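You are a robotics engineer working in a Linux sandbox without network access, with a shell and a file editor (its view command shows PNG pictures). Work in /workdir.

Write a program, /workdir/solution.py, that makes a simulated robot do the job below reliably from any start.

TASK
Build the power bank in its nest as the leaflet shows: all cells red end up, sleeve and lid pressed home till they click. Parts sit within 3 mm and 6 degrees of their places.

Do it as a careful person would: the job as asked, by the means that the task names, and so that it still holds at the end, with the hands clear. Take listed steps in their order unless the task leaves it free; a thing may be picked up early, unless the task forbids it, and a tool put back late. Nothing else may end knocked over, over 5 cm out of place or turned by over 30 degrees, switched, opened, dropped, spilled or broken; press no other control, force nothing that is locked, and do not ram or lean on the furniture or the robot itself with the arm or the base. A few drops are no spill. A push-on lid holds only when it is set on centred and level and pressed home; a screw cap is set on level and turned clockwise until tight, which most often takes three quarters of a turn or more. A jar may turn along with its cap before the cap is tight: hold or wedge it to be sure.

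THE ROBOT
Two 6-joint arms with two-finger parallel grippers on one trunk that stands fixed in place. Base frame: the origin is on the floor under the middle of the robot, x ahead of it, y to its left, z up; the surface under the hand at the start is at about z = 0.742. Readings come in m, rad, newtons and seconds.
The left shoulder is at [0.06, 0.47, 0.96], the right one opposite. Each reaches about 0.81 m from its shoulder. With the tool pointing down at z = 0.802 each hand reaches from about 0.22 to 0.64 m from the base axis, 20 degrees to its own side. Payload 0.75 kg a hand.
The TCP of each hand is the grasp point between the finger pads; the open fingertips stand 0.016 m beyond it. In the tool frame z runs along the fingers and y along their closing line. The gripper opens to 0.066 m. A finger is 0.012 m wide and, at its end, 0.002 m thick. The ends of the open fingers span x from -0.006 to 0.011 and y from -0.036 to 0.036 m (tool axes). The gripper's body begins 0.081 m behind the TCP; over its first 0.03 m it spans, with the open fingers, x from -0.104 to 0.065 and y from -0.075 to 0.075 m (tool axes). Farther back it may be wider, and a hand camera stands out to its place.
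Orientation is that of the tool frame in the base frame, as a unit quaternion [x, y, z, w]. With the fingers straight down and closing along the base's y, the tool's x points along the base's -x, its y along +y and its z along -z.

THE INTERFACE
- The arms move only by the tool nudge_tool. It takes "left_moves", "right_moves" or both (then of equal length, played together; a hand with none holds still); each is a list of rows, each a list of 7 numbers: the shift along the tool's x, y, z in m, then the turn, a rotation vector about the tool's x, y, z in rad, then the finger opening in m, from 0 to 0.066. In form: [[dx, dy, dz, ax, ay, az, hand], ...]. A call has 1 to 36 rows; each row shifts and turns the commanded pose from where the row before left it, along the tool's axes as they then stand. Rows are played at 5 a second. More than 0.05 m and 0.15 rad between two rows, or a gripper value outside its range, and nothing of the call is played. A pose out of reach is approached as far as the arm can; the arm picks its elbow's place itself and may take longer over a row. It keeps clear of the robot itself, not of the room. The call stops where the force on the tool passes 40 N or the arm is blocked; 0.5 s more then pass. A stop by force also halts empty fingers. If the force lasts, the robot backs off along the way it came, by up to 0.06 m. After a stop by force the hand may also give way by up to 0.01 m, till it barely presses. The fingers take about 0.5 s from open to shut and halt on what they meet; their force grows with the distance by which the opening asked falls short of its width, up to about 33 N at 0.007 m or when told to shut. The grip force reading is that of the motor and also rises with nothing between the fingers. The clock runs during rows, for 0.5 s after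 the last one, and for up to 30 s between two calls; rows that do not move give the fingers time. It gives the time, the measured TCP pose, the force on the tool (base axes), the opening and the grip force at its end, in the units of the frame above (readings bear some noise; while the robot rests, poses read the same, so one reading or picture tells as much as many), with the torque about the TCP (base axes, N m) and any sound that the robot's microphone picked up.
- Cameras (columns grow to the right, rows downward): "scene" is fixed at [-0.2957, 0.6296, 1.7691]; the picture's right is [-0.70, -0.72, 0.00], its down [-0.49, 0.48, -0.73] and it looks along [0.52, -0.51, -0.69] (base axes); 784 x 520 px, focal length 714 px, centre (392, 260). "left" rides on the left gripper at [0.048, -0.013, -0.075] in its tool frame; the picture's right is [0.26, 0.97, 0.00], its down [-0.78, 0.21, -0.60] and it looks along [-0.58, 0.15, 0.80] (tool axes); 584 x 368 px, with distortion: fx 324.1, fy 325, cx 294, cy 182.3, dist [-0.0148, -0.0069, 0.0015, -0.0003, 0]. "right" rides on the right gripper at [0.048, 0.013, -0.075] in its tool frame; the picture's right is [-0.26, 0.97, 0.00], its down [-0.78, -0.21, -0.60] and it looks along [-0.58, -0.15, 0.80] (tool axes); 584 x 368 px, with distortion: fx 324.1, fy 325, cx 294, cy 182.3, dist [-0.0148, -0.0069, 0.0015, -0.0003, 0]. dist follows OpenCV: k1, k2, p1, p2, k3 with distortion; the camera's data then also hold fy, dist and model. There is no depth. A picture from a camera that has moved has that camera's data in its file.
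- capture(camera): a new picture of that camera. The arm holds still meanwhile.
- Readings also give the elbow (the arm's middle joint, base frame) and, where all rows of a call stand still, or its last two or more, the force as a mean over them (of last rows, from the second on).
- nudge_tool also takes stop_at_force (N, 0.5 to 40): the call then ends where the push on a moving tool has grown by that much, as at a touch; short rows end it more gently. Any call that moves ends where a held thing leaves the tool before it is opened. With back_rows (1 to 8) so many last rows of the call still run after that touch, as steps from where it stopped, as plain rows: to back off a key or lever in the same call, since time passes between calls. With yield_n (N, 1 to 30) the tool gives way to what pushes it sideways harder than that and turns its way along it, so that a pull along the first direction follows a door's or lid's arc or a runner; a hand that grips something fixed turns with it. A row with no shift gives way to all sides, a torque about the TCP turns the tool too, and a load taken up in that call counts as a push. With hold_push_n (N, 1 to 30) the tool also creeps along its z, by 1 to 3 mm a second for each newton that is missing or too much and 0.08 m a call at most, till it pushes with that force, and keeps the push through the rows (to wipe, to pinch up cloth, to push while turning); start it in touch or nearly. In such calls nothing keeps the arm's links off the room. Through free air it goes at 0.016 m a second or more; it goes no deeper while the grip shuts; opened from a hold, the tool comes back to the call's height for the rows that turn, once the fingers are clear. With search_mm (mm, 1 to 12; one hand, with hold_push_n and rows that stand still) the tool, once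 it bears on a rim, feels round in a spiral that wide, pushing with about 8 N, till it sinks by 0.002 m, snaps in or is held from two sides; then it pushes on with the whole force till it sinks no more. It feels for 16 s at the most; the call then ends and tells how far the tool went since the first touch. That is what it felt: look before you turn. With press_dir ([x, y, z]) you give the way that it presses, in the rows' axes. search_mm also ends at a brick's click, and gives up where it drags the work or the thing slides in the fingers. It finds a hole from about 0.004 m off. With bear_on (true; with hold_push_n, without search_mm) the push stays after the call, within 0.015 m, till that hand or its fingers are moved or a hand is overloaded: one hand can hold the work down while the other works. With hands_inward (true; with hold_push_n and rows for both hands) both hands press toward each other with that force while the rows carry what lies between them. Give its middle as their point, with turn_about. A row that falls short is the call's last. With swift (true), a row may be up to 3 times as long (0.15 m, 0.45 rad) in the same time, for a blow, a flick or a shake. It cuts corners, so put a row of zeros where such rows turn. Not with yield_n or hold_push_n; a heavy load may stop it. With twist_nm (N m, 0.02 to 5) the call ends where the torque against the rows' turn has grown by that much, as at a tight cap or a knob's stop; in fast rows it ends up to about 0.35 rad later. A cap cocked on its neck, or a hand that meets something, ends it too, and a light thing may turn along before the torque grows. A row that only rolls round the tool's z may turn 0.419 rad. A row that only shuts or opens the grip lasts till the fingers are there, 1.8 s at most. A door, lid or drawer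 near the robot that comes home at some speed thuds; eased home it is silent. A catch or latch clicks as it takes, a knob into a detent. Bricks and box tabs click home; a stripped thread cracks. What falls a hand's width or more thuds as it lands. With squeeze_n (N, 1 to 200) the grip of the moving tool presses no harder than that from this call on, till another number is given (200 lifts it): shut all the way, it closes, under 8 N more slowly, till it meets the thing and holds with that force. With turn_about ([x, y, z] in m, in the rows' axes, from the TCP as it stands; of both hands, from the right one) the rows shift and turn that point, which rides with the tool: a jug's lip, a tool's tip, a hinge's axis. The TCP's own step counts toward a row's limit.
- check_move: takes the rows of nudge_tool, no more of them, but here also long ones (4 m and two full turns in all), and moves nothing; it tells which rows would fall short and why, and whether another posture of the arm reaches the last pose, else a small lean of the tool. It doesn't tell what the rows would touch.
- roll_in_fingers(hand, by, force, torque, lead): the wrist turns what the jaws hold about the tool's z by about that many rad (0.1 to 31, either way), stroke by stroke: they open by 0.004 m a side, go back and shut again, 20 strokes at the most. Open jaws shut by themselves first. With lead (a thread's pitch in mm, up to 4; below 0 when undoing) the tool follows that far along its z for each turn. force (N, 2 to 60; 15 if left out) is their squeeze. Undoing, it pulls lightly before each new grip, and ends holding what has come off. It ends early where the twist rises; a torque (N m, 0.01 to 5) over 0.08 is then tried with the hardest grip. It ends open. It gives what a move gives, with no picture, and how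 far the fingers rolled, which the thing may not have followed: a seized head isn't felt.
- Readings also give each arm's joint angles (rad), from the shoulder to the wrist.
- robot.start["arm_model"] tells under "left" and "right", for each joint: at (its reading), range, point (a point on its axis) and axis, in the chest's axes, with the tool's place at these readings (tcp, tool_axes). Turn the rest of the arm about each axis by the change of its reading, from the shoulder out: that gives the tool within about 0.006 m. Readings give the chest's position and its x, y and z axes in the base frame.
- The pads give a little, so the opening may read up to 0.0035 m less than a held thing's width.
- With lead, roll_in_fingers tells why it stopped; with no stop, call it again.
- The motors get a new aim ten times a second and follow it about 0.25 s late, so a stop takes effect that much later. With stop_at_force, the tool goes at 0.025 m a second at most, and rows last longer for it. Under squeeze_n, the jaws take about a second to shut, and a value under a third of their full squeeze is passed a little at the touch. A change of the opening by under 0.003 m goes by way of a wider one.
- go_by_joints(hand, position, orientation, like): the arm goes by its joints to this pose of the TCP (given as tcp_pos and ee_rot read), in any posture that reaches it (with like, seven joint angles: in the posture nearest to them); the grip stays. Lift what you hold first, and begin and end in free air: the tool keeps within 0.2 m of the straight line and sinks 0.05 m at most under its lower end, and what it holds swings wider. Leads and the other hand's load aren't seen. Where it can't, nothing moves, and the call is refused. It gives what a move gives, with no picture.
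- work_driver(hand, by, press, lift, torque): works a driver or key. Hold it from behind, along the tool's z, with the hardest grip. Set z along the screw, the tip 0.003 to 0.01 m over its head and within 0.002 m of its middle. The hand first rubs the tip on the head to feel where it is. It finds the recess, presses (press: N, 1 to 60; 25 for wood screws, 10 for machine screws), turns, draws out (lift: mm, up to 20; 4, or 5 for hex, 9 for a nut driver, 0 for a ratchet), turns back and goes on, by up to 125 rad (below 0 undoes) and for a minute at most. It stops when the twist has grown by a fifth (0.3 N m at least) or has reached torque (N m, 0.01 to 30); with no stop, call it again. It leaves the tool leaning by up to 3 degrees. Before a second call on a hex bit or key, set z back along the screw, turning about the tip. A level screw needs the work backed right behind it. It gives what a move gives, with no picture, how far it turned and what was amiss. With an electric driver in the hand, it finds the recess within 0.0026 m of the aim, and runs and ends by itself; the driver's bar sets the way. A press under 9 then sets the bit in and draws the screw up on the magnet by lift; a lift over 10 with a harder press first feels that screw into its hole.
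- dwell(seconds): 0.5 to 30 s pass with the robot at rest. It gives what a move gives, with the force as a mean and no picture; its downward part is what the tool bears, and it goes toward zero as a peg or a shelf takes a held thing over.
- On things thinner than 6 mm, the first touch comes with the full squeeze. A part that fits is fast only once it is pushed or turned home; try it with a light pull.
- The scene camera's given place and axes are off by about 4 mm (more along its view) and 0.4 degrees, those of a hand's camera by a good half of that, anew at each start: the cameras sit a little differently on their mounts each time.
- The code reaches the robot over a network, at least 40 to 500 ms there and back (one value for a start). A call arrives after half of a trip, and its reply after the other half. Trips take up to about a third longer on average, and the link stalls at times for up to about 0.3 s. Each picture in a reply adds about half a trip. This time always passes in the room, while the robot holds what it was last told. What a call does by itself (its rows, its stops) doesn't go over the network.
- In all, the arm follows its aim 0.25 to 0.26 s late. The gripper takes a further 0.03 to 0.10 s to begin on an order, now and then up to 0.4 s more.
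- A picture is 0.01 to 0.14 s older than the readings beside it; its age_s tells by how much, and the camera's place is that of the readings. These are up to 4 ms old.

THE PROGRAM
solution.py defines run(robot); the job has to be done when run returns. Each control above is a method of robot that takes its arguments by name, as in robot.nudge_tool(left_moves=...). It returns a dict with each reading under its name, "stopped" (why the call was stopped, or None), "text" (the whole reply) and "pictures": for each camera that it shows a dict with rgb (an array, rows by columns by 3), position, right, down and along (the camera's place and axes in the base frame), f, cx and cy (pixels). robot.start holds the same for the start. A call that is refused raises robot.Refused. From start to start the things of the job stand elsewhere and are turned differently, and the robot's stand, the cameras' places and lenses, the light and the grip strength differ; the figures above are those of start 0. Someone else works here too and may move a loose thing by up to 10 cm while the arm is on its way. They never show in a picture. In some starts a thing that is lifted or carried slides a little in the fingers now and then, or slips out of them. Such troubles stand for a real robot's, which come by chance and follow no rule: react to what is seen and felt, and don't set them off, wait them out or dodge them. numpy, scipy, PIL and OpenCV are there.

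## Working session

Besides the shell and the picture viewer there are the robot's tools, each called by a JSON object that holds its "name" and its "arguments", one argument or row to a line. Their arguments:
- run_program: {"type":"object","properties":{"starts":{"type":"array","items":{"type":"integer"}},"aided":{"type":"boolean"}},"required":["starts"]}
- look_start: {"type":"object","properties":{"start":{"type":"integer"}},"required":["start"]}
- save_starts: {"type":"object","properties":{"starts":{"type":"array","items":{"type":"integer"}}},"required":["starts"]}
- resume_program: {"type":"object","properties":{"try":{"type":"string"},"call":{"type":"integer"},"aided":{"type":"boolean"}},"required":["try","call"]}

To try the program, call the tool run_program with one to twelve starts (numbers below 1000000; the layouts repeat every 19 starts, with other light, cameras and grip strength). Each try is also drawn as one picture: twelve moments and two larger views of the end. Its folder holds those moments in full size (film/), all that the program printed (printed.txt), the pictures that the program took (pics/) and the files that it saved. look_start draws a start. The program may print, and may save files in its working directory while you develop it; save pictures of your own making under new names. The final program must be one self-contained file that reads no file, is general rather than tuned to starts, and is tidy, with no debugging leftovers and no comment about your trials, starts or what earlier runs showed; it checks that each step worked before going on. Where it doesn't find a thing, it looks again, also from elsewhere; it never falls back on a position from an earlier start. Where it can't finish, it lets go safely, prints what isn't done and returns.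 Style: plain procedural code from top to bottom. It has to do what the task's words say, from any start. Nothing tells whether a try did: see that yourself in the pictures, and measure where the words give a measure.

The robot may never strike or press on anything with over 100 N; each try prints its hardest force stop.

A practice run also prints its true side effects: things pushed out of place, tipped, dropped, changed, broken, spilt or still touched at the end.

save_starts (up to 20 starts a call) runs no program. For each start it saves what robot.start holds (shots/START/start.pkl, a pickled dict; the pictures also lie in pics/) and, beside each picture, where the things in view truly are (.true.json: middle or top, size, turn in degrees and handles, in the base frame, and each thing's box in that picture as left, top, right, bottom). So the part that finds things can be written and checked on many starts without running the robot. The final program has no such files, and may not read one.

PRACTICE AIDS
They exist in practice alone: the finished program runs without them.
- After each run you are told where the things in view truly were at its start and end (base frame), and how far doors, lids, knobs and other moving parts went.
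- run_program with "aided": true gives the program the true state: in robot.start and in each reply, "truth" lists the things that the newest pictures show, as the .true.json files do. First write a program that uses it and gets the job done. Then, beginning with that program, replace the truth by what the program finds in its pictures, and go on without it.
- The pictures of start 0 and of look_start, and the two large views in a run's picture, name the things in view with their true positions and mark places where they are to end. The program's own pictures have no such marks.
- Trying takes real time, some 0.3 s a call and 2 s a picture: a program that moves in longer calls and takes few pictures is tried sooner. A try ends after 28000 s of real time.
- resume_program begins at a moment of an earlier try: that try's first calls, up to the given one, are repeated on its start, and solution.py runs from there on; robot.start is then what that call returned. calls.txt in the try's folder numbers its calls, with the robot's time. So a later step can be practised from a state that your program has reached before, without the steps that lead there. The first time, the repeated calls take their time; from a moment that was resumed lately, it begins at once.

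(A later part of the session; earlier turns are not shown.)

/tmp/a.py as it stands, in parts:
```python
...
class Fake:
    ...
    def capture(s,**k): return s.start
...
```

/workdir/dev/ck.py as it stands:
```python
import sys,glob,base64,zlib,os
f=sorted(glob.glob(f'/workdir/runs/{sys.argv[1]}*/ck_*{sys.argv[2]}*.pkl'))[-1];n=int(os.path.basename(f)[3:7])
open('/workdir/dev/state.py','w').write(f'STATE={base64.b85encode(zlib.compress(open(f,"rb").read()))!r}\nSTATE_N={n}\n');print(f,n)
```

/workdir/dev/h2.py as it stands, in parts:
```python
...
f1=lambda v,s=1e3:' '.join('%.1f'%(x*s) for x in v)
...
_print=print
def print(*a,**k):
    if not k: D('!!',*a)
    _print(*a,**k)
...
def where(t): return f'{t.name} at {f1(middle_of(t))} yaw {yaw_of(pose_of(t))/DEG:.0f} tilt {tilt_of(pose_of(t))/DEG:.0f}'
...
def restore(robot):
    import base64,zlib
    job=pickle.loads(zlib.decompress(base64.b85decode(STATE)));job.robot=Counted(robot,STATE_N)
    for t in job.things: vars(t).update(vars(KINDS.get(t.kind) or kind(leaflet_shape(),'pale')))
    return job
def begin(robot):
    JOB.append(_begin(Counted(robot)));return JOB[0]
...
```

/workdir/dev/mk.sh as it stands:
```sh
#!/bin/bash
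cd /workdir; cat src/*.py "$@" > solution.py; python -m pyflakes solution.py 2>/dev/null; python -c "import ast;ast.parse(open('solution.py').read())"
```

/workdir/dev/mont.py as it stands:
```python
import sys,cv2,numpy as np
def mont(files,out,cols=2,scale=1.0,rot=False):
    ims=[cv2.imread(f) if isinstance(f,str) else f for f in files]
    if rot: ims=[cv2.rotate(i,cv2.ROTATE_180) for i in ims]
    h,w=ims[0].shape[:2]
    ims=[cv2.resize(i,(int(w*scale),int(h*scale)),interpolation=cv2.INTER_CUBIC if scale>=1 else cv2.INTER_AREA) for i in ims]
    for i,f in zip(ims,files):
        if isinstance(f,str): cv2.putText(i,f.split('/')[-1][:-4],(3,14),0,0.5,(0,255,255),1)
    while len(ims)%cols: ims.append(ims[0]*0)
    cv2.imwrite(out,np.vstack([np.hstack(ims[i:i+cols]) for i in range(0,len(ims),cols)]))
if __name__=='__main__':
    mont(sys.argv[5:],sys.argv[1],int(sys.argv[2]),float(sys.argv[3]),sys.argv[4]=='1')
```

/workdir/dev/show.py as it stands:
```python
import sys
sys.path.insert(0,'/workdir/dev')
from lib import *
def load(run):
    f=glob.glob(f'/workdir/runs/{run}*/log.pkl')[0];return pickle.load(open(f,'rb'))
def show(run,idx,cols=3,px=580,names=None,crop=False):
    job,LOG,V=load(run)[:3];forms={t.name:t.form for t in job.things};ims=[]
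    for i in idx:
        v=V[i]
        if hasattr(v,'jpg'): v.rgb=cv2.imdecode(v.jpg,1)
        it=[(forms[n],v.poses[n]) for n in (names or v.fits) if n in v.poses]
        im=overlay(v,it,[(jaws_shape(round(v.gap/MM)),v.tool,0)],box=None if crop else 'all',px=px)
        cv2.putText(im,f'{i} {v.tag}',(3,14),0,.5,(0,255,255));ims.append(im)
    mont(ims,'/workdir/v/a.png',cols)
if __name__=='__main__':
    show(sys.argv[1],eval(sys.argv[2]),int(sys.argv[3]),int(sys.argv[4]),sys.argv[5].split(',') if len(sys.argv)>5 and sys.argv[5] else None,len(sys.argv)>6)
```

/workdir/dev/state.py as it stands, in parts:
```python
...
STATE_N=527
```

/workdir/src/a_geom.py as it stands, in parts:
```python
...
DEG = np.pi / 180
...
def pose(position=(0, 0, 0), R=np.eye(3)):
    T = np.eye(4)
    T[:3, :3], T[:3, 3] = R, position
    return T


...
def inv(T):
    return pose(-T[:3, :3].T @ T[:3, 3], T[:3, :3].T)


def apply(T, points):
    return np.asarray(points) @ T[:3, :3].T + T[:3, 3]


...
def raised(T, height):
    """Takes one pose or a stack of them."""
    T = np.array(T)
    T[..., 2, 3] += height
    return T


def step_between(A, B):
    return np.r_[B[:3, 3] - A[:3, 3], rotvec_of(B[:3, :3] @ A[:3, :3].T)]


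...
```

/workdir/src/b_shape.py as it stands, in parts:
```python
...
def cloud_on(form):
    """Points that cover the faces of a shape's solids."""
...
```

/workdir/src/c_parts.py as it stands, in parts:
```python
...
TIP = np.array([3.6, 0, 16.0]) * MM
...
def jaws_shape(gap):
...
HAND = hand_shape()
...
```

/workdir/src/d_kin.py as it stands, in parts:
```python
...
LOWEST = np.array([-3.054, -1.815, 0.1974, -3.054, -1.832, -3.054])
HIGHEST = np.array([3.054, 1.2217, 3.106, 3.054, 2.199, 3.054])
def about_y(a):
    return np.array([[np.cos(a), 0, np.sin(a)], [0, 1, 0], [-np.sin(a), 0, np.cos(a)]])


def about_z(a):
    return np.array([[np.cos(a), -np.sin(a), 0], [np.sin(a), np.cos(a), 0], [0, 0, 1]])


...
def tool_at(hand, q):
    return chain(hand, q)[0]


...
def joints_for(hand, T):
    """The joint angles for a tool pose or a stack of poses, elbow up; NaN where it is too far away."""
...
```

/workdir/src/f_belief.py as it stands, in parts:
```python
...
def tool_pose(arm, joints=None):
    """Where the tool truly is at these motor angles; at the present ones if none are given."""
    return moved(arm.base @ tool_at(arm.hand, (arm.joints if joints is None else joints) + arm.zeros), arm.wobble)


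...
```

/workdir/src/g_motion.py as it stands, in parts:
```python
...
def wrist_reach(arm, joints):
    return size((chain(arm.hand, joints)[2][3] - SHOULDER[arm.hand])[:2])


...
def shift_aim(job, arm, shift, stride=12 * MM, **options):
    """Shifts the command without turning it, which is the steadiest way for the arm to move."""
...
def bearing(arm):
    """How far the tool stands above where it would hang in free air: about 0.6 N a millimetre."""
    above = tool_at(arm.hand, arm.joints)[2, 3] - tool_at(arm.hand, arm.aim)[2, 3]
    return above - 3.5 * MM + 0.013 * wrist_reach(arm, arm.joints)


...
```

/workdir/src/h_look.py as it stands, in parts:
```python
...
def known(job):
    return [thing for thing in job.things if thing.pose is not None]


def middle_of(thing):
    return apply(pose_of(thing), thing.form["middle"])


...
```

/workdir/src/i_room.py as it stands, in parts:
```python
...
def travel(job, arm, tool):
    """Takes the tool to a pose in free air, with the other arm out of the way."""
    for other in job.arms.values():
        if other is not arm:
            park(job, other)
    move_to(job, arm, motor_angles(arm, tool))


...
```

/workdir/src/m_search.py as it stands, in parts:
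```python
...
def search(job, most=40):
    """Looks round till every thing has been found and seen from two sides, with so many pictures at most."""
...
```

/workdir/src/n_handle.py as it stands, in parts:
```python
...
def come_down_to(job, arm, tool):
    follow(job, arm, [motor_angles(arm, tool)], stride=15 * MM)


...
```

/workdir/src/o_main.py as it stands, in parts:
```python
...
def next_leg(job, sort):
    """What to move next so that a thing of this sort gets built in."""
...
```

View /workdir/v/a.png

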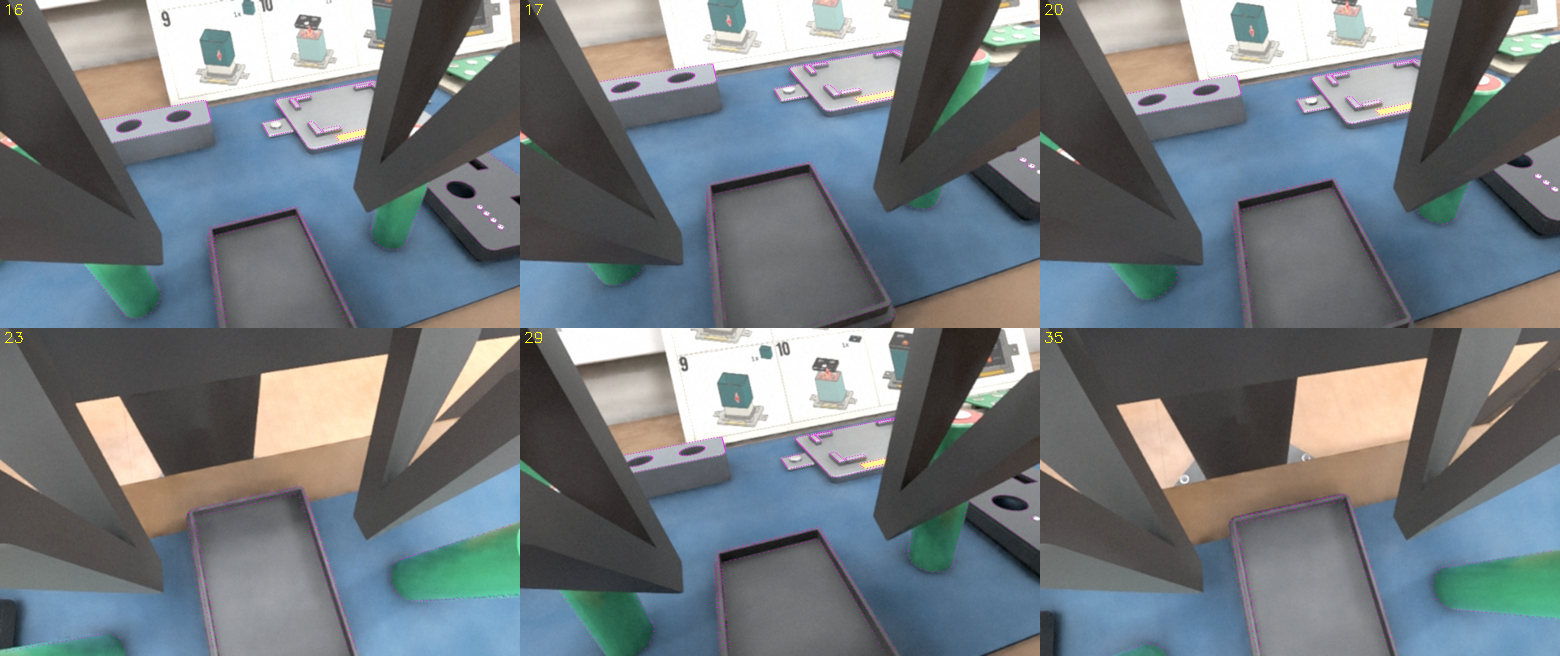

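View /workdir/runs/023_start1/film.png

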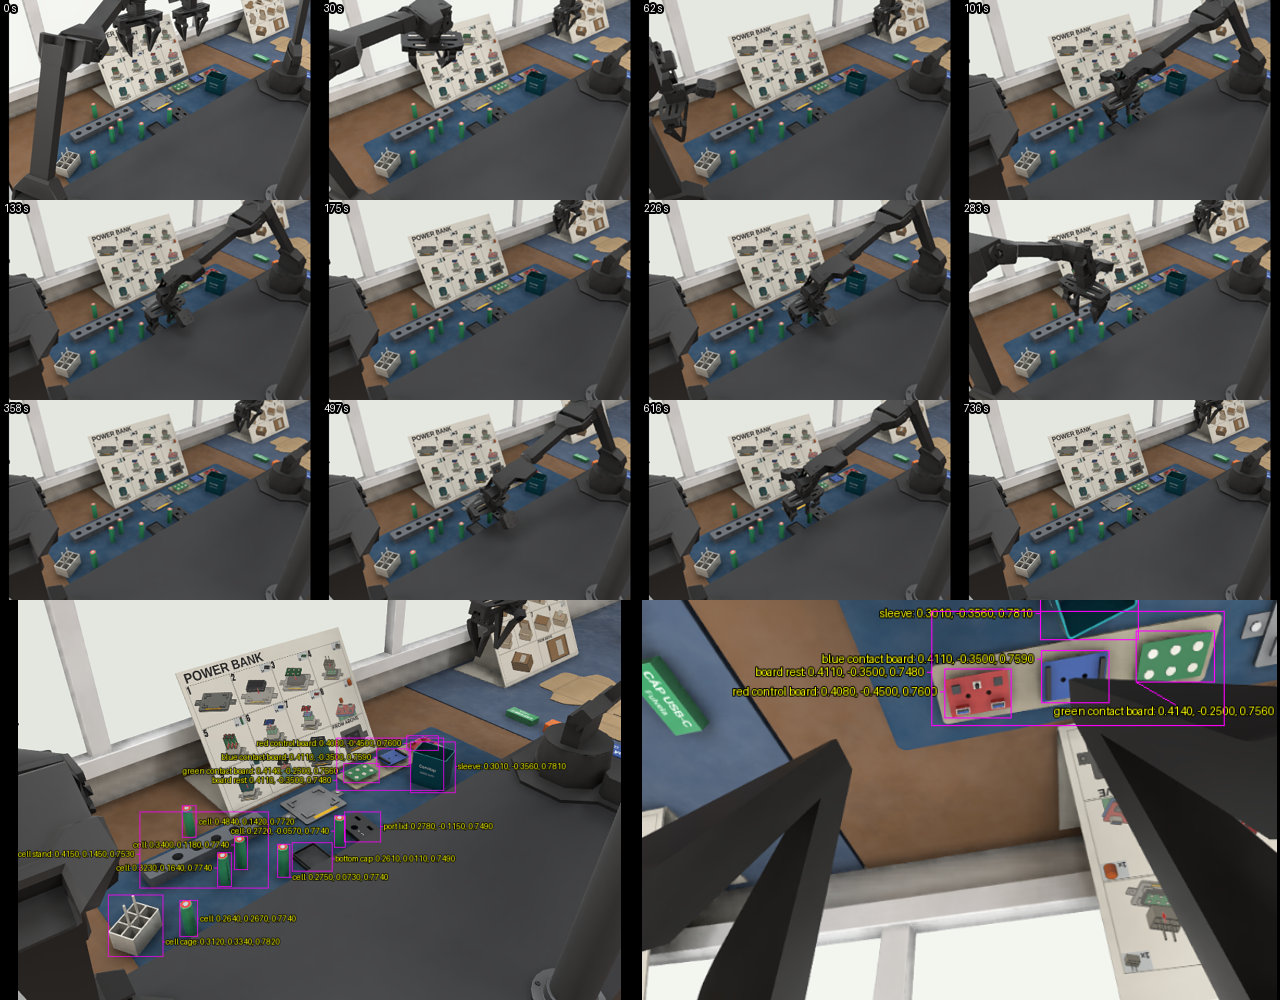

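```bash
cd /workdir; cat > dev/an11.py <<'EOF'
import sys;sys.path.insert(0,'/workdir/dev')
from show import *
job,LOG,V=load(sys.argv[1])
for h,aim,q,miss,p in LOG[int(sys.argv[2]):int(sys.argv[3])]:
    arm=job.arms[h];print(h[0],q,'lead',((aim-q)*1e3).round(0),'r %.2f'%wrist_reach(arm,q),'miss',(miss*1e3).round(1),'p %.1f'%(p*1e3))
EOF
python dev/an11.py 023_start1 0 30; grep -n "green" runs/023_start4/dbg.txt | cut -c1-200 | sed -n 8,70p
```

```text
r [ 1.3   0.75  1.4  -0.33  0.92  1.45] lead [-2. -3. -8. -6.  4.  5.] r 0.50 miss [  0.6   1.2 -22.4] p -0.8
r [ 1.3   0.76  1.4  -0.33  0.92  1.45] lead [ -1.  -5. -12.  -6.   0.   7.] r 0.50 miss [  0.6   3.4 -15.3] p -3.1
r [ 1.3   0.76  1.4  -0.33  0.92  1.45] lead [ -1.  15. -24.  -8.  -7.  11.] r 0.50 miss [  0.5   3.4 -15.2] p 3.9
r [ 1.3   0.76  1.4  -0.33  0.92  1.45] lead [  2.  15. -24.  -9.  -5.  13.] r 0.50 miss [  0.4   3.1 -15.1] p 3.9
r [ 1.29  0.73  1.39 -0.32  0.94  1.44] lead [  5.  16. -21. -11.  -9.  12.] r 0.50 miss [ -0.3  -0.1 -32.3] p 4.9
r [ 1.3   0.73  1.39 -0.32  0.94  1.44] lead [  3.  12. -20.  -6.  -7.   6.] r 0.50 miss [ -0.1  -0.4 -32. ] p 3.7
r [ 1.3   0.73  1.39 -0.32  0.94  1.45] lead [  3.  12. -18.  -4.  -9.   3.] r 0.50 miss [ -0.2  -0.4 -32. ] p 4.0
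r [ 1.31  0.73  1.4  -0.33  0.94 -1.69] lead [  4.  17. -25.  -6.  -9.  13.] r 0.50 miss [  0.4   1.1 -31.7] p 4.8
r [ 1.31  0.73  1.4  -0.33  0.94 -1.68] lead [  2.  16. -25.  -5. -10.   9.] r 0.50 miss [  1.2   1.2 -31.6] p 3.9
r [ 1.31  0.73  1.4  -0.33  0.94 -1.69] lead [  1.  16. -25.  -5. -11.   8.] r 0.50 miss [ -0.4   1.8 -31.7] p 4.1
r [ 1.3   0.73  1.39 -0.24  0.96 -1.75] lead [  7.  17. -22.  -5.  -9.   9.] r 0.50 miss [ -1.9   1.  -33.2] p 5.5
r [ 1.3   0.73  1.39 -0.24  0.96 -1.74] lead [  6.  17. -24.  -5.  -4.   5.] r 0.50 miss [ -1.    0.3 -33.4] p 4.7
r [ 1.3   0.73  1.39 -0.24  0.96 -1.75] lead [  7.  15. -25.  -4.  -2.   6.] r 0.50 miss [ -0.7   0.3 -33.3] p 3.9
r [ 1.34  0.73  1.44 -0.52  0.91  1.61] lead [  1.  18. -24. -13. -11.  12.] r 0.49 miss [  0.7   1.3 -31. ] p 5.0
r [ 1.34  0.73  1.44 -0.52  0.91  1.61] lead [ -2.  15. -25.  -7.  -9.   6.] r 0.49 miss [ -0.2   1.8 -30.4] p 3.4
r [ 1.34  0.73  1.44 -0.52  0.91  1.62] lead [  3.  16. -25.  -8.  -8.   9.] r 0.49 miss [ -0.1   1.5 -30.3] p 3.9
r [ 1.34  0.73  1.44 -0.52  0.91  1.61] lead [  3.  16. -25.  -8.  -6.  10.] r 0.49 miss [ -0.1   1.5 -30.2] p 3.9
r [ 1.33  0.71  1.44 -0.44  0.9   1.55] lead [  0.  21. -23.  -4.  -5.   7.] r 0.49 miss [  0.5  -1.5 -34.2] p 7.1
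r [ 1.33  0.72  1.44 -0.44  0.9   1.55] lead [ -3.  15. -19.  -2.  -6.   2.] r 0.49 miss [  0.4  -1.  -33.5] p 5.3
r [ 1.33  0.72  1.44 -0.44  0.9   1.55] lead [ -1.  12. -20.  -2.  -6.   3.] r 0.49 miss [ -0.7   0.8 -32.5] p 3.3
r [ 1.33  0.72  1.44 -0.44  0.9   1.55] lead [  3.  14. -22.  -3.  -5.   5.] r 0.49 miss [ -0.7   1.1 -32.3] p 3.8
r [ 1.33  0.72  1.44 -0.44  0.9   1.55] lead [  4.  15. -25.  -3.  -4.   6.] r 0.49 miss [ -0.6   1.1 -32.1] p 3.8
r [ 1.35  0.72  1.45 -0.41  0.91 -1.59] lead [  8.  18. -27.  -6.  -7.  14.] r 0.49 miss [ -2.    2.2 -31.5] p 4.6
r [ 1.35  0.72  1.45 -0.41  0.91 -1.59] lead [  6.  17. -26.  -6.  -6.   8.] r 0.49 miss [ -1.2   1.8 -31.4] p 3.9
r [ 1.35  0.72  1.45 -0.41  0.91 -1.58] lead [  6.  16. -26.  -6.  -6.   7.] r 0.49 miss [ -0.3   1.4 -31.1] p 3.7
r [ 1.34  0.74  1.42 -0.51  0.94  1.6 ] lead [  4.  16. -26. -10. -15.  10.] r 0.50 miss [  1.1   3.1 -29.9] p 3.4
r [ 1.34  0.74  1.43 -0.51  0.93  1.6 ] lead [ -1.  17. -26.  -6.  -9.   5.] r 0.50 miss [ -0.2   1.3 -30.4] p 4.6
r [ 1.34  0.74  1.42 -0.51  0.93  1.6 ] lead [  3.  16. -26.  -6.  -6.   8.] r 0.50 miss [ -0.2   1.3 -30.3] p 3.9
r [ 1.37  0.73  1.44 -0.63  0.94  1.72] lead [  6.  30. -22. -17. -16.  16.] r 0.49 miss [  0.1   0.4 -38.1] p 11.3
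r [ 1.37  0.73  1.45 -0.63  0.94  1.73] lead [  5.  28. -26.  -9. -13.  11.] r 0.49 miss [ -0.3   0.6 -38. ] p 10.1
27:[30]   look11r: nest 0.92/0.6/0.1 stand 1.00/0.7/0.1 green 0.98/0.5/0.2 blue 0.81/0.3/0.2 red? 0.56/0.2/0.2 cell 6 0.78/0.7/0.3
33:[37]   look14l: nest 0.77/0.6/0.1 stand 1.00/0.3/0.2 cage 0.98/0.3/0.3 lid 0.92/0.9/0.3 green? 0.98/0.1/0.0 cap 0.70/1.0/0.3 cell 2? 0.35/1.0/0.3 cell 3 0.85/1.0/0.5 cell 5 0.68/1.0/0.3
47:[50]   look20r: lid 0.94/1.0/0.2 green 0.94/0.8/0.2 blue? 0.58/0.3/0.2 sleeve 0.82/1.0/0.3 cell 5 0.98/0.3/0.1
51:[56]   look22r: nest 0.72/0.3/0.3 stand 0.99/0.4/0.2 cage? 0.85/0.1/0.1 lid? 0.97/0.1/0.4 green 0.95/0.7/0.4 sleeve 0.96/0.2/0.4 cap 0.75/1.0/0.2 cell 2 0.93/0.5/0.2 cell 3 0.78/1.0/0.2 cell 5 0.79
53:[58]   look23r: green 0.90/0.5/0.2 blue 0.80/0.8/0.5 red 0.90/1.0/0.7 sleeve 0.69/0.9/0.2
85:[97]   way green  seat  right cost 5.5 final True tilt 20 camup True tip 0.0 0.0 0.2 lift 13 to 454.1 2.4 756.0 t 0.5
86:[97] == green at 466.1 -212.7 755.5 yaw 93 tilt 0 right final True t 209
88:[100] !! Setback: the green is not where it was.
89:[101]   face 466.1 -212.6 755.5 green right
91:[103]   face 466.0 -212.6 755.6 green right
92:[104]   look35r: nest 0.97/0.7/0.1 lid 0.77/0.3/0.2 green 0.97/0.6/0.6 blue 0.94/0.8/0.1
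93:[105]   face 466.3 -213.1 755.4 green right
94:[106]   look36r: nest? 0.99/0.1/0.2 lid 0.92/0.9/0.3 green 0.97/1.0/0.9 blue 0.80/1.0/0.3 red 0.81/1.0/0.1 sleeve 0.65/0.6/0.1
95:[106]   way green  seat  right cost 5.4 final True tilt 20 camup True tip 0.0 0.0 0.2 lift 13 to 454.0 2.1 756.0 t 0.6
96:[106] == green at 465.7 -212.9 756.0 yaw 94 tilt 0 right final True t 234
98:[108] !! Setback: the green is not where it was.
99:[109]   face 465.7 -212.9 756.0 green right
101:[111]   face 465.8 -212.9 756.0 green right
103:[113]   face 465.9 -212.8 756.0 green right
104:[114]   look40r: nest 0.87/0.8/0.0 stand 0.99/0.3/0.0 green 0.96/0.8/0.2 cell 1 0.82/1.0/0.1 cell 5 0.88/0.7/0.3
105:[114]   way green  seat  right cost 5.7 final True tilt 20 camup True tip 8.0 -0.0 0.2 lift 11 to 454.1 2.2 756.0 t 0.3
106:[114] == green at 465.8 -213.0 756.1 yaw 94 tilt 0 right final True t 256
108:[116] !! Setback: the green is not where it was.
109:[117]   face 465.8 -213.0 756.1 green right
110:[118]   look42r: nest 0.94/0.4/0.0 lid 0.94/0.9/0.0 green 0.90/1.0/3.5 blue? 0.59/0.2/0.0 sleeve 0.74/0.7/0.1
111:[118]   way green  seat  right cost 5.8 final True tilt 16 camup True tip 8.0 -0.0 -0.1 lift 11 to 454.1 2.2 756.0 t 0.2
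112:[118] == green at 464.7 -209.9 757.4 yaw 94 tilt 1 right final True t 268
114:[120] !! Setback: the green is not where it was.
115:[121]   face 464.7 -209.9 757.4 green right
116:[122]   look44r: nest 0.93/0.8/0.0 lid 0.78/0.3/0.0 green 0.96/1.0/3.4 blue 0.82/0.9/0.1
117:[122]   way green  seat  right cost 6.2 final True tilt 16 camup True tip 8.0 -0.0 -0.1 lift 11 to 454.1 2.2 756.0 t 0.2
118:[122] == green at 465.7 -212.8 756.0 yaw 94 tilt 0 right final True t 280
120:[124] !! Setback: the green is not where it was.
121:[125]   face 465.7 -212.8 756.0 green right
123:[127]   face 465.7 -212.8 756.0 green right
124:[128]   look47r: nest 0.87/0.4/0.0 lid 0.94/1.0/0.0 green 0.97/1.0/0.9 blue? 0.89/0.1/0.0 sleeve? 0.72/0.1/0.0
125:[128]   way green  seat  right cost 6.3 final True tilt 16 camup False tip 0.0 -0.0 -0.1 lift 11 to 454.1 2.2 756.0 t 0.2
126:[128] == green at 465.9 -212.4 756.7 yaw 94 tilt 0 right final True t 295
127:[131]   look48r: lid 0.88/1.0/0.0 green 0.96/1.0/0.8 blue 0.81/1.0/0.0 red 0.75/1.0/0.1 sleeve? 0.56/0.5/0.0
128:[134]   look49r: lid 0.95/0.7/0.0 green 0.94/1.0/0.4 blue 0.79/1.0/0.0 red 0.68/1.0/0.1 sleeve? 0.59/0.4/0.0
133:[138] !! Setback: the fingers do not get round the green.
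134:[139]   face 465.4 -211.9 756.4 green right
135:[140]   look50r: lid 0.89/0.8/0.2 green 0.91/1.0/1.4 blue 0.68/1.0/0.2 red 0.74/1.0/0.0 sleeve 0.62/0.5/0.6
136:[140]   way green  seat  right cost 6.6 final True tilt 16 camup False tip 8.0 0.0 -0.1 lift 11 to 454.0 2.2 756.0 t 0.2
137:[140] == green at 464.7 -211.0 757.1 yaw 94 tilt 1 right final True t 318
138:[142]   look51r: lid 0.91/0.9/0.1 green 0.94/1.0/1.1 blue 0.78/1.0/0.4 red 0.71/1.0/0.0 sleeve? 0.53/0.5/0.1
139:[145]   look52r: nest? 1.00/0.0/0.0 lid 0.95/0.6/0.1 green 0.94/1.0/0.1 blue 0.76/1.0/0.1 red 0.73/1.0/0.0 sleeve 0.67/0.4/0.1
144:[149] !! Setback: the fingers do not get round the green.
145:[150]   face 465.2 -211.8 756.6 green right
146:[151]   look53r: nest? 1.00/0.0/0.0 lid 0.94/1.0/0.2 green 0.98/0.4/0.6 blue 0.97/0.2/0.3 sleeve 0.65/1.0/0.5 cell 5 0.89/1.0/0.1
147:[152]   face 465.8 -212.0 756.8 green right
148:[153]   look54r: nest 0.95/0.5/0.0 lid 0.84/0.5/0.1 green 0.96/0.5/1.4 blue 0.82/0.2/0.3 red 0.82/0.5/0.0 sleeve 0.83/0.3/0.2
149:[154]   face 465.8 -212.8 755.8 green right
150:[155]   look55r: nest 0.90/0.7/0.0 green 0.96/1.0/0.0 blue? 0.87/0.1/0.0 cell 5? 0.98/0.1/0.0
151:[155]   way green  seat  right cost 6.3 final True tilt 20 camup False tip 0.0 0.0 0.2 lift 11 to 454.0 2.1 756.0 t 0.1
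152:[155] == green at 465.8 -212.8 755.8 yaw 94 tilt 0 right final True t 343
153:[157]   look56r: lid 0.89/1.0/0.0 green 0.94/1.0/0.3 blue 0.76/1.0/0.0 red 0.70/1.0/0.0 sleeve 0.61/0.5/0.1
154:[160]   look57r: lid 0.91/0.8/0.0 green 0.92/1.0/0.1 blue 0.73/1.0/0.1 red 0.73/1.0/0.0 sleeve 0.60/0.5/0.1
159:[164] !! Setback: the fingers do not get round the green.
160:[165]   face 465.5 -212.6 756.0 green right
162:[167]   face 465.5 -212.7 755.9 green right
164:[169]   face 465.5 -212.7 756.0 green right
166:[170]   LOSE green at 465.5 -212.7 756.0 yaw 94 tilt 0
```

```bash
cd /workdir; cat > dev/x1.py <<'EOF'
def run(robot):
    job=restore(robot);JOB.append(job);job.robot.n=STATE_N
    leg=next_leg(job,'cap');arm=leg.arm;th=leg.thing;grip=leg.grip
    travel(job,arm,raised(th.pose@grip,.06))
    come_down_to(job,arm,raised(th.pose@grip,.035))
    for k in range(9):
        shift_aim(job,arm,np.array([0,0,-.005]))
        _print(f1(apply(th.pose@grip,TIP)-apply(tool_pose(arm),TIP)),'p %.1f'%(bearing(arm)*1e3),f1(arm.aim-arm.joints),job.reply['right_wrist_force'])
        if k in(5,8): _print(job.reply['text'])
        if bearing(arm)>.014: break
    _print(robot.check_move(right_moves=[[0,0,.01,0,0,0,.066]])['text'])
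    robot.capture(camera='scene')
EOF
python dev/ck.py 023_start1 0040; dev/mk.sh dev/h2.py dev/x1.py dev/state.py
```

```text
/workdir/runs/023_start1/ck_0040.pkl 40
```

{"name": "resume_program", "arguments": {
  "try": "023_start1",
  "call": 40
}}

```text
start 1: the program ran to its end; ended at 91 s after 11 calls; force stops 0; side effects: none; picture: runs/024_start1/film.png
truly, at the start (base frame, m): bottom cap middle [0.261, 0.011, 0.749], turned 180.0 degrees; green contact board middle [0.414, -0.25, 0.756], turned -92.0 degrees; cell cage middle [0.312, 0.334, 0.782], turned -61.0 degrees; cell middle [0.264, 0.267, 0.774], turned -21.0 degrees; cell middle [0.484, 0.142, 0.772], turned 141.0 degrees; cell middle [0.323, 0.164, 0.774], turned -68.0 degrees; cell middle [0.34, 0.118, 0.774], turned 87.0 degrees; cell middle [0.275, 0.073, 0.774], turned 78.0 degrees; cell middle [0.272, -0.057, 0.774], turned -4.0 degrees; blue contact board middle [0.411, -0.35, 0.759], turned -92.0 degrees; red control board middle [0.408, -0.45, 0.76], turned -92.0 degrees; sleeve middle [0.301, -0.356, 0.781], turned -163.0 degrees; port lid middle [0.278, -0.115, 0.749], turned 175.0 degrees; leaflet middle [0.572, -0.155, 0.873], turned -90.0 degrees; board rest middle [0.411, -0.35, 0.748], turned -92.0 degrees; cell stand middle [0.415, 0.145, 0.753], turned -90.0 degrees
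truly, at the end (base frame, m): bottom cap middle [0.261, 0.011, 0.749], turned 180.0 degrees; green contact board middle [0.414, -0.25, 0.756], turned -92.0 degrees; cell cage middle [0.312, 0.334, 0.782], turned -61.0 degrees; cell middle [0.264, 0.267, 0.774], turned -21.0 degrees; cell middle [0.484, 0.142, 0.772], turned 141.0 degrees; cell middle [0.323, 0.164, 0.774], turned -68.0 degrees; cell middle [0.34, 0.118, 0.774], turned 87.0 degrees; cell middle [0.275, 0.073, 0.774], turned 78.0 degrees; cell middle [0.272, -0.057, 0.774], turned -4.0 degrees; red control board middle [0.408, -0.45, 0.76], turned -92.0 degrees; sleeve middle [0.301, -0.356, 0.781], turned -163.0 degrees; port lid middle [0.278, -0.115, 0.749], turned 175.0 degrees; cell stand middle [0.415, 0.145, 0.753], turned -90.0 degrees; leaflet middle [0.572, -0.155, 0.873], turned -90.0 degrees; board rest middle [0.411, -0.35, 0.748], turned -92.0 degrees
1.1 0.8 -29.2 p -0.5 -4.0 -3.1 -6.7 -1.4 3.1 -0.9 [1.2, 2.3, 4.3]
1.1 1.0 -24.2 p -0.5 -3.7 -3.7 -5.4 -2.6 1.1 0.1 [-0.1, 1.7, 4.4]
1.2 1.0 -19.3 p -0.4 -3.9 -3.5 -5.4 -2.6 0.9 -0.1 [0.2, 1.0, 4.0]
0.9 1.0 -17.0 p 2.3 -3.3 1.4 -4.3 -4.4 -4.6 3.4 [-0.3, 1.7, 4.5]
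0.9 1.2 -16.6 p 6.9 -3.3 10.8 -4.8 -6.5 -13.2 6.7 [0.0, 2.3, 3.3]
0.9 1.3 -16.5 p 11.7 -3.1 20.5 -4.9 -9.3 -22.4 11.0 [-0.7, 0.8, 4.6]
t: 89.6
left_tcp_pos: [0.2794, 0.4485, 1.014]
left_ee_rot: [0.048, 0.996, -0.001, 0.075]
left_wrist_force: [2.3, -0.4, -0.8]
left_moment: [-0.02, -0.09, -0.01]
left_opening: 0.066
left_finger_force: 0.0
left_joint angles: [0.101, -0.555, 0.0, 2.243, -0.005, 1.306, 0.005]
left_elbow: [-0.047, 0.4812, 1.2459]
right_tcp_pos: [0.2493, 0.0149, 0.7784]
right_ee_rot: [-0.017, 0.99, 0.01, 0.136]
right_wrist_force: [-0.7, 0.8, 4.6]
right_moment: [-0.26, 0.1, -0.13]
right_opening: 0.066
right_finger_force: 0.1
right_joint angles: [1.295, 0.757, 0.0, 1.401, -0.326, 0.909, 1.454]
right_elbow: [0.1279, -0.23, 1.137]
right hand out of reach, approached as far as the arm can: row 1 (row 1: the arm would meet the robot's body; short by 0.005 m and 0.0 rad)
right joints allow a turn about the tool's z of: [0.524, 0.0]
chest position: [0.0, -0.0, 0.9598]
chest axes: [[1.0, 0.0, 0.0], [0.0, 1.0, 0.0], [0.0, 0.0, 1.0]]
0.8 1.5 -16.3 p 16.5 -3.5 30.0 -4.9 -10.6 -32.7 14.6 [-0.9, 1.4, 3.5]
right hand would fall short: row 1 (row 1: the arm would meet the robot's body; short by 0.01 m and 0.0 rad; no clear posture reaches the last pose from here; it does with the tool turned by [-0.192, 0.175, -0.052] rad about the base axes)
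```

```bash
cd /workdir; cat > dev/an12.py <<'EOF'
import sys;sys.path.insert(0,'/workdir/dev')
from show import *
job,LOG,V=load(sys.argv[1])
for a in job.arms.values(): print(a.hand,a.joints,tool_pose(a)[:3],a.zeros/DEG)
print(job.faced[-2:]);print([(t.name,middle_of(t)) for t in known(job) if t.kind=='leaflet'])
EOF
python dev/an12.py 023_start0; ls runs/023_start0/film; cat start0/pics/000_scene.json | head -30
```

```text
left [-0.1  -0.55  2.25 -0.    1.3   0.  ] [[-0.98  0.17  0.14  0.28]
 [ 0.18  0.98  0.04  0.45]
 [-0.13  0.07 -0.99  1.01]] [-1.92 -0.14 -0.43  3.63  1.2   2.05]
right [-0.04  0.39  1.38 -0.05  1.11  0.03] [[-0.97  0.09  0.22  0.57]
 [ 0.07  0.99 -0.08 -0.5 ]
 [-0.23 -0.06 -0.97  0.96]] [-0.14 -0.61 -0.26 -1.16  2.57  1.6 ]
[(array([0.18, 0.26, 0.75]), array([ 0.19, -0.32, -0.93])), (array([ 0.71, -0.56,  0.75]), array([ 0.55, -0.2 , -0.81]))]
[('leaflet', array([ 0.56, -0.01,  0.87]))]
00_0s.png
01_20s.png
02_37s.png
03_47s.png
04_61s.png
05_74s.png
06_80s.png
07_91s.png
08_109s.png
09_121s.png
10_138s.png
11_148s.png
{"position": [-0.2957, 0.6296, 1.7691], "right": [-0.6971, -0.717, 0.0], "down": [-0.4932, 0.4795, -0.7258], "along": [0.5204, -0.506, -0.6879], "f": 714.3, "cx": 392.0, "cy": 260.0, "age_s": 0.036}
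```

View /workdir/runs/023_start0/film.png

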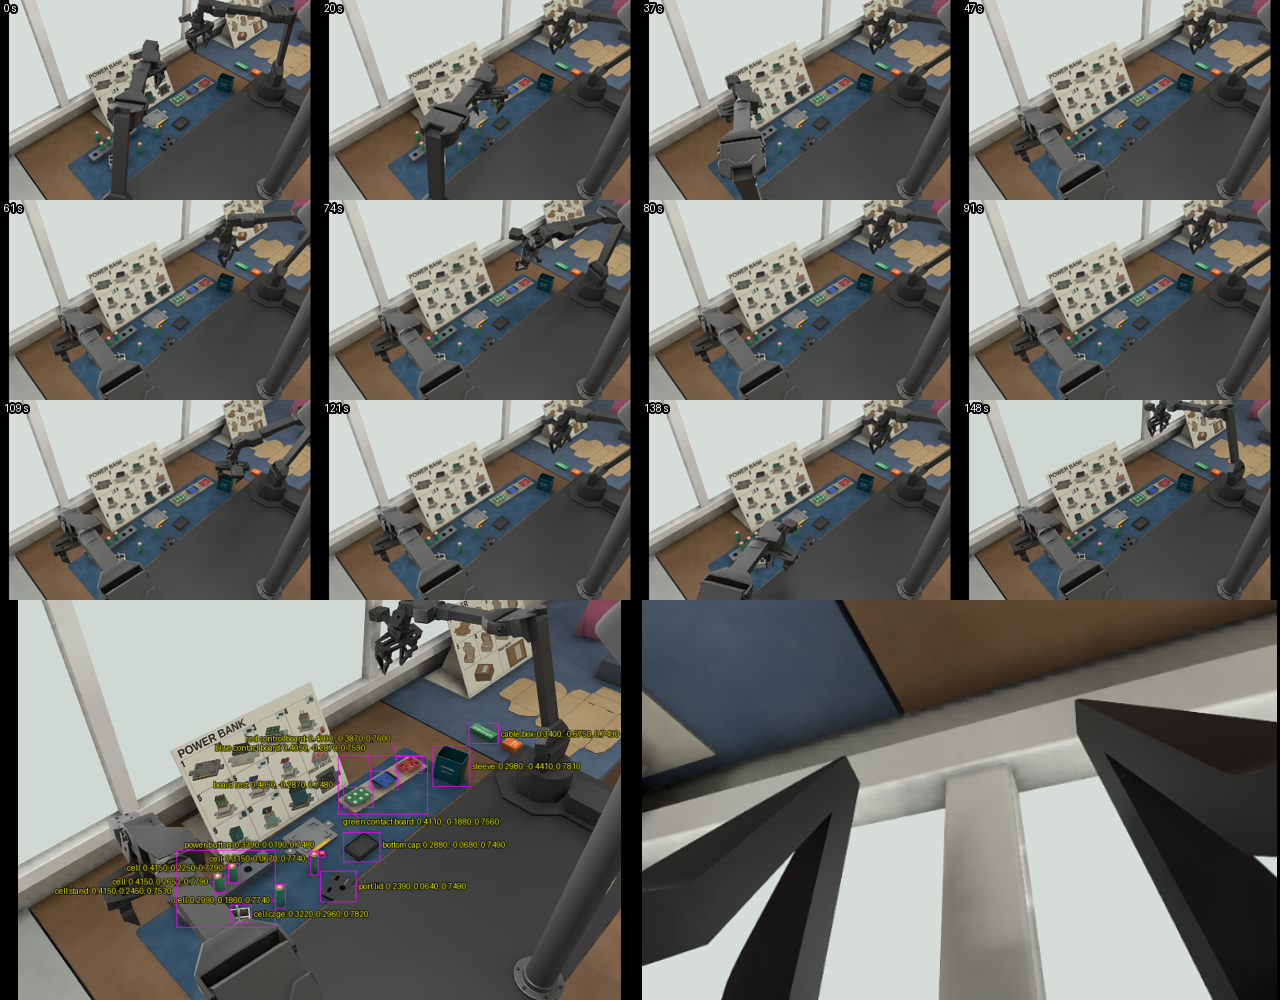

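```bash
cd /workdir; cat > dev/x2.py <<'EOF'
import re
def run(robot):
    job=begin(robot);rng=np.random.default_rng(1);out=[]
    for hand,sg in (('right',-1),('left',1)):
        arm=job.arms[hand];travel(job,arm,pose((.36,sg*.25,1.0),about_y(np.pi)))
        A=tool_at(hand,arm.aim)
        n=0
        while n<(420 if hand=='right' else 160):
            y=sg*rng.uniform(-.15,.62);x=rng.uniform(.17,.36)
            tilt=abs(rng.normal(0,25))*DEG;az=rng.uniform(-np.pi,np.pi)
            R=about_z(az)@about_y(np.pi-tilt)@about_z(rng.uniform(-np.pi,np.pi))
            T=pose((x,y,.915),R);q=joints_for(hand,np.array([T,raised(T,-.17)]))
            if not((q>LOWEST+.1).all() and (q<HIGHEST-.1).all() and (q[:,4]>.2).all() and abs(q[:,3]).max()<1.5): continue
            P=apply(raised(T,-.17),HAND['corners'])
            if not (P[:,0]<.22).any(): continue
            n+=1
            qs=np.linspace(arm.aim,q[0],4);Ts=[tool_at(hand,k) for k in qs]
            rows=[step_between(np.eye(4),inv(a)@b) for a,b in itertools.pairwise(Ts)]+[np.r_[R.T@(0,0,-.005),0,0,0]]*33
            try: txt=robot.check_move(**{hand+'_moves':[[float(v) for v in r]+[.066] for r in rows]})['text']
            except robot.Refused as e: txt='REF'+str(e)
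            out.append((hand,T,txt))
    pickle.dump((out,{h:(a.zeros) for h,a in job.arms.items()}),open('probe.pkl','wb'))
    for o in out[:6]: _print(o[2][:300])
EOF
dev/mk.sh dev/h2.py dev/x2.py
```

```text
(no output)
```

{"name": "resume_program", "arguments": {
  "try": "023_start1",
  "call": 1
}}

```text
start 1: the program crashed; ended at 0 s after 0 calls; force stops 0; side effects: none; picture: runs/025_start1/film.png
truly, at the start (base frame, m): bottom cap middle [0.261, 0.011, 0.749], turned 180.0 degrees; green contact board middle [0.414, -0.25, 0.756], turned -92.0 degrees; cell cage middle [0.312, 0.334, 0.782], turned -61.0 degrees; cell middle [0.264, 0.267, 0.774], turned -21.0 degrees; cell middle [0.484, 0.142, 0.772], turned 141.0 degrees; cell middle [0.323, 0.164, 0.774], turned -68.0 degrees; cell middle [0.34, 0.118, 0.774], turned 87.0 degrees; cell middle [0.275, 0.073, 0.774], turned 78.0 degrees; cell middle [0.272, -0.057, 0.774], turned -4.0 degrees; blue contact board middle [0.411, -0.35, 0.759], turned -92.0 degrees; red control board middle [0.408, -0.45, 0.76], turned -92.0 degrees; sleeve middle [0.301, -0.356, 0.781], turned -163.0 degrees; port lid middle [0.278, -0.115, 0.749], turned 175.0 degrees; leaflet middle [0.572, -0.155, 0.873], turned -90.0 degrees; board rest middle [0.411, -0.35, 0.748], turned -92.0 degrees; cell stand middle [0.415, 0.145, 0.753], turned -90.0 degrees
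truly, at the end (base frame, m): bottom cap middle [0.261, 0.011, 0.749], turned 180.0 degrees; green contact board middle [0.414, -0.25, 0.756], turned -92.0 degrees; cell cage middle [0.312, 0.334, 0.782], turned -61.0 degrees; cell middle [0.264, 0.267, 0.774], turned -21.0 degrees; cell middle [0.484, 0.142, 0.772], turned 141.0 degrees; cell middle [0.323, 0.164, 0.774], turned -68.0 degrees; cell middle [0.34, 0.118, 0.774], turned 87.0 degrees; cell middle [0.275, 0.073, 0.774], turned 78.0 degrees; cell middle [0.272, -0.057, 0.774], turned -4.0 degrees; blue contact board middle [0.411, -0.35, 0.759], turned -92.0 degrees; red control board middle [0.408, -0.45, 0.76], turned -92.0 degrees; sleeve middle [0.301, -0.356, 0.781], turned -163.0 degrees; port lid middle [0.278, -0.115, 0.749], turned 175.0 degrees; leaflet middle [0.572, -0.155, 0.873], turned -90.0 degrees; board rest middle [0.411, -0.35, 0.748], turned -92.0 degrees; cell stand middle [0.415, 0.145, 0.753], turned -90.0 degrees
Traceback (most recent call last):
  File "solution.py", line 2028, in run
    job=begin(robot);rng=np.random.default_rng(1);out=[]
  File "solution.py", line 2013, in begin
    JOB.append(_begin(Counted(robot)));return JOB[0]
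               ~~~~~~^^^^^^^^^^^^^^^^
  File "solution.py", line 1755, in begin
    mount = inv(tool_at(hand, joints)) @ view_of(robot.start["pictures"][hand]).stated
                                                 ~~~~~~~~~~~~~~~~~~~~~~~^^^^^^
KeyError: 'right'
```

```bash
cd /workdir; sed -i 's/job=begin(robot);rng/job=restore(robot);JOB.append(job);rng/' dev/x2.py; dev/mk.sh dev/h2.py dev/x2.py dev/state.py
```

```text
(no output)
```

{"name": "resume_program", "arguments": {
  "try": "023_start1",
  "call": 40
}}

```text
start 1: the program ran to its end; ended at 183 s after 583 calls; force stops 0; side effects: none; picture: runs/026_start1/film.png
truly, at the start (base frame, m): bottom cap middle [0.261, 0.011, 0.749], turned 180.0 degrees; green contact board middle [0.414, -0.25, 0.756], turned -92.0 degrees; cell cage middle [0.312, 0.334, 0.782], turned -61.0 degrees; cell middle [0.264, 0.267, 0.774], turned -21.0 degrees; cell middle [0.484, 0.142, 0.772], turned 141.0 degrees; cell middle [0.323, 0.164, 0.774], turned -68.0 degrees; cell middle [0.34, 0.118, 0.774], turned 87.0 degrees; cell middle [0.275, 0.073, 0.774], turned 78.0 degrees; cell middle [0.272, -0.057, 0.774], turned -4.0 degrees; blue contact board middle [0.411, -0.35, 0.759], turned -92.0 degrees; red control board middle [0.408, -0.45, 0.76], turned -92.0 degrees; sleeve middle [0.301, -0.356, 0.781], turned -163.0 degrees; port lid middle [0.278, -0.115, 0.749], turned 175.0 degrees; leaflet middle [0.572, -0.155, 0.873], turned -90.0 degrees; board rest middle [0.411, -0.35, 0.748], turned -92.0 degrees; cell stand middle [0.415, 0.145, 0.753], turned -90.0 degrees
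truly, at the end (base frame, m): bottom cap middle [0.261, 0.011, 0.749], turned 180.0 degrees; green contact board middle [0.414, -0.25, 0.756], turned -92.0 degrees; cell cage middle [0.312, 0.334, 0.782], turned -61.0 degrees; cell middle [0.264, 0.267, 0.774], turned -21.0 degrees; cell middle [0.484, 0.142, 0.772], turned 141.0 degrees; cell middle [0.323, 0.164, 0.774], turned -68.0 degrees; cell middle [0.34, 0.118, 0.774], turned 87.0 degrees; cell middle [0.275, 0.073, 0.774], turned 78.0 degrees; cell middle [0.272, -0.057, 0.774], turned -4.0 degrees; blue contact board middle [0.411, -0.35, 0.759], turned -92.0 degrees; red control board middle [0.408, -0.45, 0.76], turned -92.0 degrees; sleeve middle [0.301, -0.356, 0.781], turned -163.0 degrees; port lid middle [0.278, -0.115, 0.749], turned 175.0 degrees; cell stand middle [0.415, 0.145, 0.753], turned -90.0 degrees; board rest middle [0.411, -0.35, 0.748], turned -92.0 degrees; charger middle [0.243, -0.775, 0.753], turned -90.0 degrees
every row is in reach
right hand would fall short: row 17, 18, 19, 20, 21, 22, 23, 24, 25, 26, 27, 28, 29, 30, 31, 32, 33, 34, 35, 36 (row 17: the arm would meet the robot's body; short by 0.005 m and 0.0 rad; no clear posture reaches the last pose from here)
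every row is in reach
every row is in reach
every row is in reach
every row is in reach
```

```bash
cd /workdir; cat > dev/an13.py <<'EOF'
import sys,re,collections;sys.path.insert(0,'/workdir/dev')
from lib import *
out,z=pickle.load(open('runs/026_start1/probe.pkl','rb'))
D=[];C=collections.Counter()
for h,T,t in out:
    m=re.search(r'short: row (\d+).*?\(row \d+: ([^;]*)',t)
    C[m.group(2) if m else t[:30]]+=1
    if m and ('body' not in m.group(2) or int(m.group(1))<=4): continue
    r=int(m.group(1)) if m else None
    D.append((h,raised(T,-.005*(r-3.5)) if r else raised(T,-.165),r is not None))
print(C,len(D))
pickle.dump(D,open('dev/deck.pkl','wb'))
from scipy.optimize import minimize
cl=np.r_[cloud_on(HAND)[::3],HAND['corners'],jaws_shape(66)['corners']]
P=np.array([apply(T,cl) for _,T,_ in D]);hit=np.array([d[2] for d in D]);Y=np.array([T[1,3]*(1 if h=='left' else -1) for h,T,_ in D])
def dist(p):
    dx=P[...,0]-p[0];dz=P[...,2]-p[1]
    return (np.hypot(np.maximum(dx,0),np.maximum(dz,0))+np.minimum(np.maximum(dx,dz),0)).min(1)
def cost(p):
    d=dist(p)-p[2];r=np.where(hit,d,np.minimum(d,0));return np.log1p((r/.004)**2).sum()
r=minimize(cost,[.16,.84,.01],method='Nelder-Mead');print(r.x,r.fun)
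d=dist(r.x)-r.x[2]
print(np.percentile(d[hit]*1e3,[0,5,25,50,75,95,100]),np.percentile(d[~hit]*1e3,[0,2,5,25]))
for k in np.argsort(-np.abs(np.where(hit,d,np.minimum(d,0))))[:45]:
    T=D[k][1];dx=P[k,:,0]-r.x[0];dz=P[k,:,2]-r.x[1];j=(np.hypot(np.maximum(dx,0),np.maximum(dz,0))+np.minimum(np.maximum(dx,dz),0)).argmin()
    print(D[k][0],hit[k],'%.0f'%(d[k]*1e3),T[:3,3],'pt',cl[j]*1e3,'at',P[k,j]*1e3)
EOF
python dev/an13.py
```

```text
Counter({"the arm would meet the robot's body": 314, 'every row is in reach': 261, 'joint 6 at its end (1 is at the shoulder)': 5}) 571
[ 0.22  0.88 -0.04] 338.2150608433956
[-52.51 -10.18  -1.56   0.6    3.28  16.57  50.37] [-48.26  -9.93  -8.07   4.95]
right True -53 [ 0.23 -0.61  0.77] pt [ -33.42   76.   -101.05] at [ 125.17 -687.52  781.85]
right True 50 [ 0.19 -0.45  0.91] pt [ 8.5 35.2 16. ] at [ 220.32 -459.29  884.73]
right False -48 [ 0.23 -0.6   0.75] pt [-119.   26.  -94.] at [  96.32 -663.42  786.1 ]
left True 47 [0.2  0.46 0.89] pt [ 8.5 33.  16. ] at [168.64 443.52 880.98]
right True 47 [ 0.18 -0.49  0.9 ] pt [  8.5 -35.2  16. ] at [ 191.18 -458.64  880.95]
right True 44 [ 0.2  -0.46  0.91] pt [  8.5 -35.2  16. ] at [ 194.94 -429.09  878.59]
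right True 44 [ 0.2  -0.51  0.91] pt [ 8.5 35.2 16. ] at [ 186.95 -530.39  878.38]
left True 42 [0.19 0.53 0.89] pt [ -1.3 -33.   16. ] at [219.24 537.54 863.55]
left True 35 [0.18 0.51 0.9 ] pt [-16.   54.5 -30. ] at [201.01 566.16 868.89]
left False -29 [0.21 0.6  0.75] pt [ 31.  61. -46.] at [148.95 627.97 798.35]
right True 27 [ 0.23 -0.38  0.79] pt [-26. -61. -50.] at [ 204.61 -348.84  858.64]
right True 24 [ 0.18 -0.59  0.87] pt [ -1.3 -33.   16. ] at [ 201.92 -583.7   839.11]
right True -24 [ 0.23 -0.55  0.81] pt [ -37.     76.   -101.23] at [ 151.24 -656.81  810.16]
right True 24 [ 0.21 -0.47  0.87] pt [-16.   54.5 -30. ] at [ 200.91 -532.57  858.41]
left True 24 [0.24 0.58 0.77] pt [-37.   -76.   -80.21] at [201.51 652.81 856.92]
right True -23 [0.23 0.13 0.8 ] pt [ 67.   -25.   -69.54] at [154.23  68.61 810.52]
right True 23 [ 0.21 -0.5   0.87] pt [ 8.5 33.  16. ] at [ 177.29 -518.98  857.48]
right True -21 [ 0.23 -0.62  0.77] pt [ 67. -25. -67.] at [ 141.45 -633.96  813.06]
left True 18 [0.24 0.49 0.84] pt [-16.   54.5 -30. ] at [185.8  526.23 852.84]
right True 17 [ 0.21 -0.31  0.84] pt [-16.  -54.5 -30. ] at [ 161.61 -269.56  851.85]
right True -17 [ 0.21 -0.55  0.76] pt [ 67. -25. -67.] at [ 142.23 -589.64  816.88]
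right True 17 [ 0.21 -0.41  0.86] pt [-1.3 33.  16. ] at [ 183.49 -441.86  851.31]
right True 17 [ 0.2  -0.3   0.85] pt [ -1.3 -35.2  16. ] at [ 194.29 -271.36  820.49]
right True 17 [ 0.22 -0.25  0.82] pt [-1.3 35.2 16. ] at [ 194.2  -269.33  805.75]
right True -16 [ 0.26 -0.34  0.82] pt [ 67.   -18.33 -95.6 ] at [ 161.47 -270.77  818.56]
right True 15 [ 0.23 -0.11  0.83] pt [ 17.8  54.5 -30. ] at [ 167.36 -127.86  849.4 ]
right True 15 [ 0.21 -0.13  0.84] pt [ -1.3 -35.2  16. ] at [ 192.64 -103.49  822.19]
left True -15 [0.24 0.02 0.78] pt [-37.    76.   -77.54] at [162.86 -54.83 814.45]
right True -15 [ 0.24 -0.09  0.78] pt [ 67. -25. -67.] at [ 153.92 -104.9   819.69]
left True -14 [0.23 0.16 0.83] pt [-119.   26.  -94.] at [128.99  48.55 820.  ]
right True 14 [ 0.23 -0.2   0.82] pt [ 17.8  54.5 -30. ] at [ 187.16 -244.9   848.58]
right True 14 [0.22 0.06 0.81] pt [ -1.3 -35.2  16. ] at [191.76  83.8  799.66]
right True -14 [ 0.26 -0.17  0.82] pt [ 67.   25.  -69.2] at [ 163.76 -146.41  820.35]
left True 14 [0.21 0.13 0.82] pt [ -1.3 -35.2  16. ] at [191.5 161.8 814.9]
right True 14 [ 0.22 -0.36  0.82] pt [-1.3 35.2 16. ] at [ 191.38 -384.51  809.09]
right True 14 [ 0.22 -0.09  0.85] pt [-1.3 35.2 16. ] at [ 191.28 -103.86  823.33]
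right True -13 [ 0.27 -0.16  0.76] pt [-119.  -26.  -94.] at [ 164.33 -259.96  819.24]
right True 13 [ 0.2  -0.56  0.84] pt [ -1.3 -35.2  16. ] at [ 191.01 -525.44  823.84]
left True 13 [0.24 0.45 0.8 ] pt [-22.  60. -50.] at [189.24 420.89 847.52]
right True -13 [0.25 0.06 0.79] pt [ 67. -25. -67.] at [162.83  69.84 821.38]
right True 13 [ 0.23 -0.17  0.82] pt [-16.   54.5 -30. ] at [ 171.5  -159.52  847.07]
right True 13 [ 0.22 -0.4   0.82] pt [  8.5 -35.2  16. ] at [ 190.3  -420.76  808.63]
right True 12 [ 0.22 -0.54  0.85] pt [-1.3 35.2 16. ] at [ 190.13 -564.17  837.45]
left True 12 [0.22 0.31 0.85] pt [-16.  -54.5 -30. ] at [175.75 266.44 846.8 ]
left True 12 [ 0.2  -0.12  0.83] pt [ -1.3 -35.2  16. ] at [189.97 -86.45 806.17]
```

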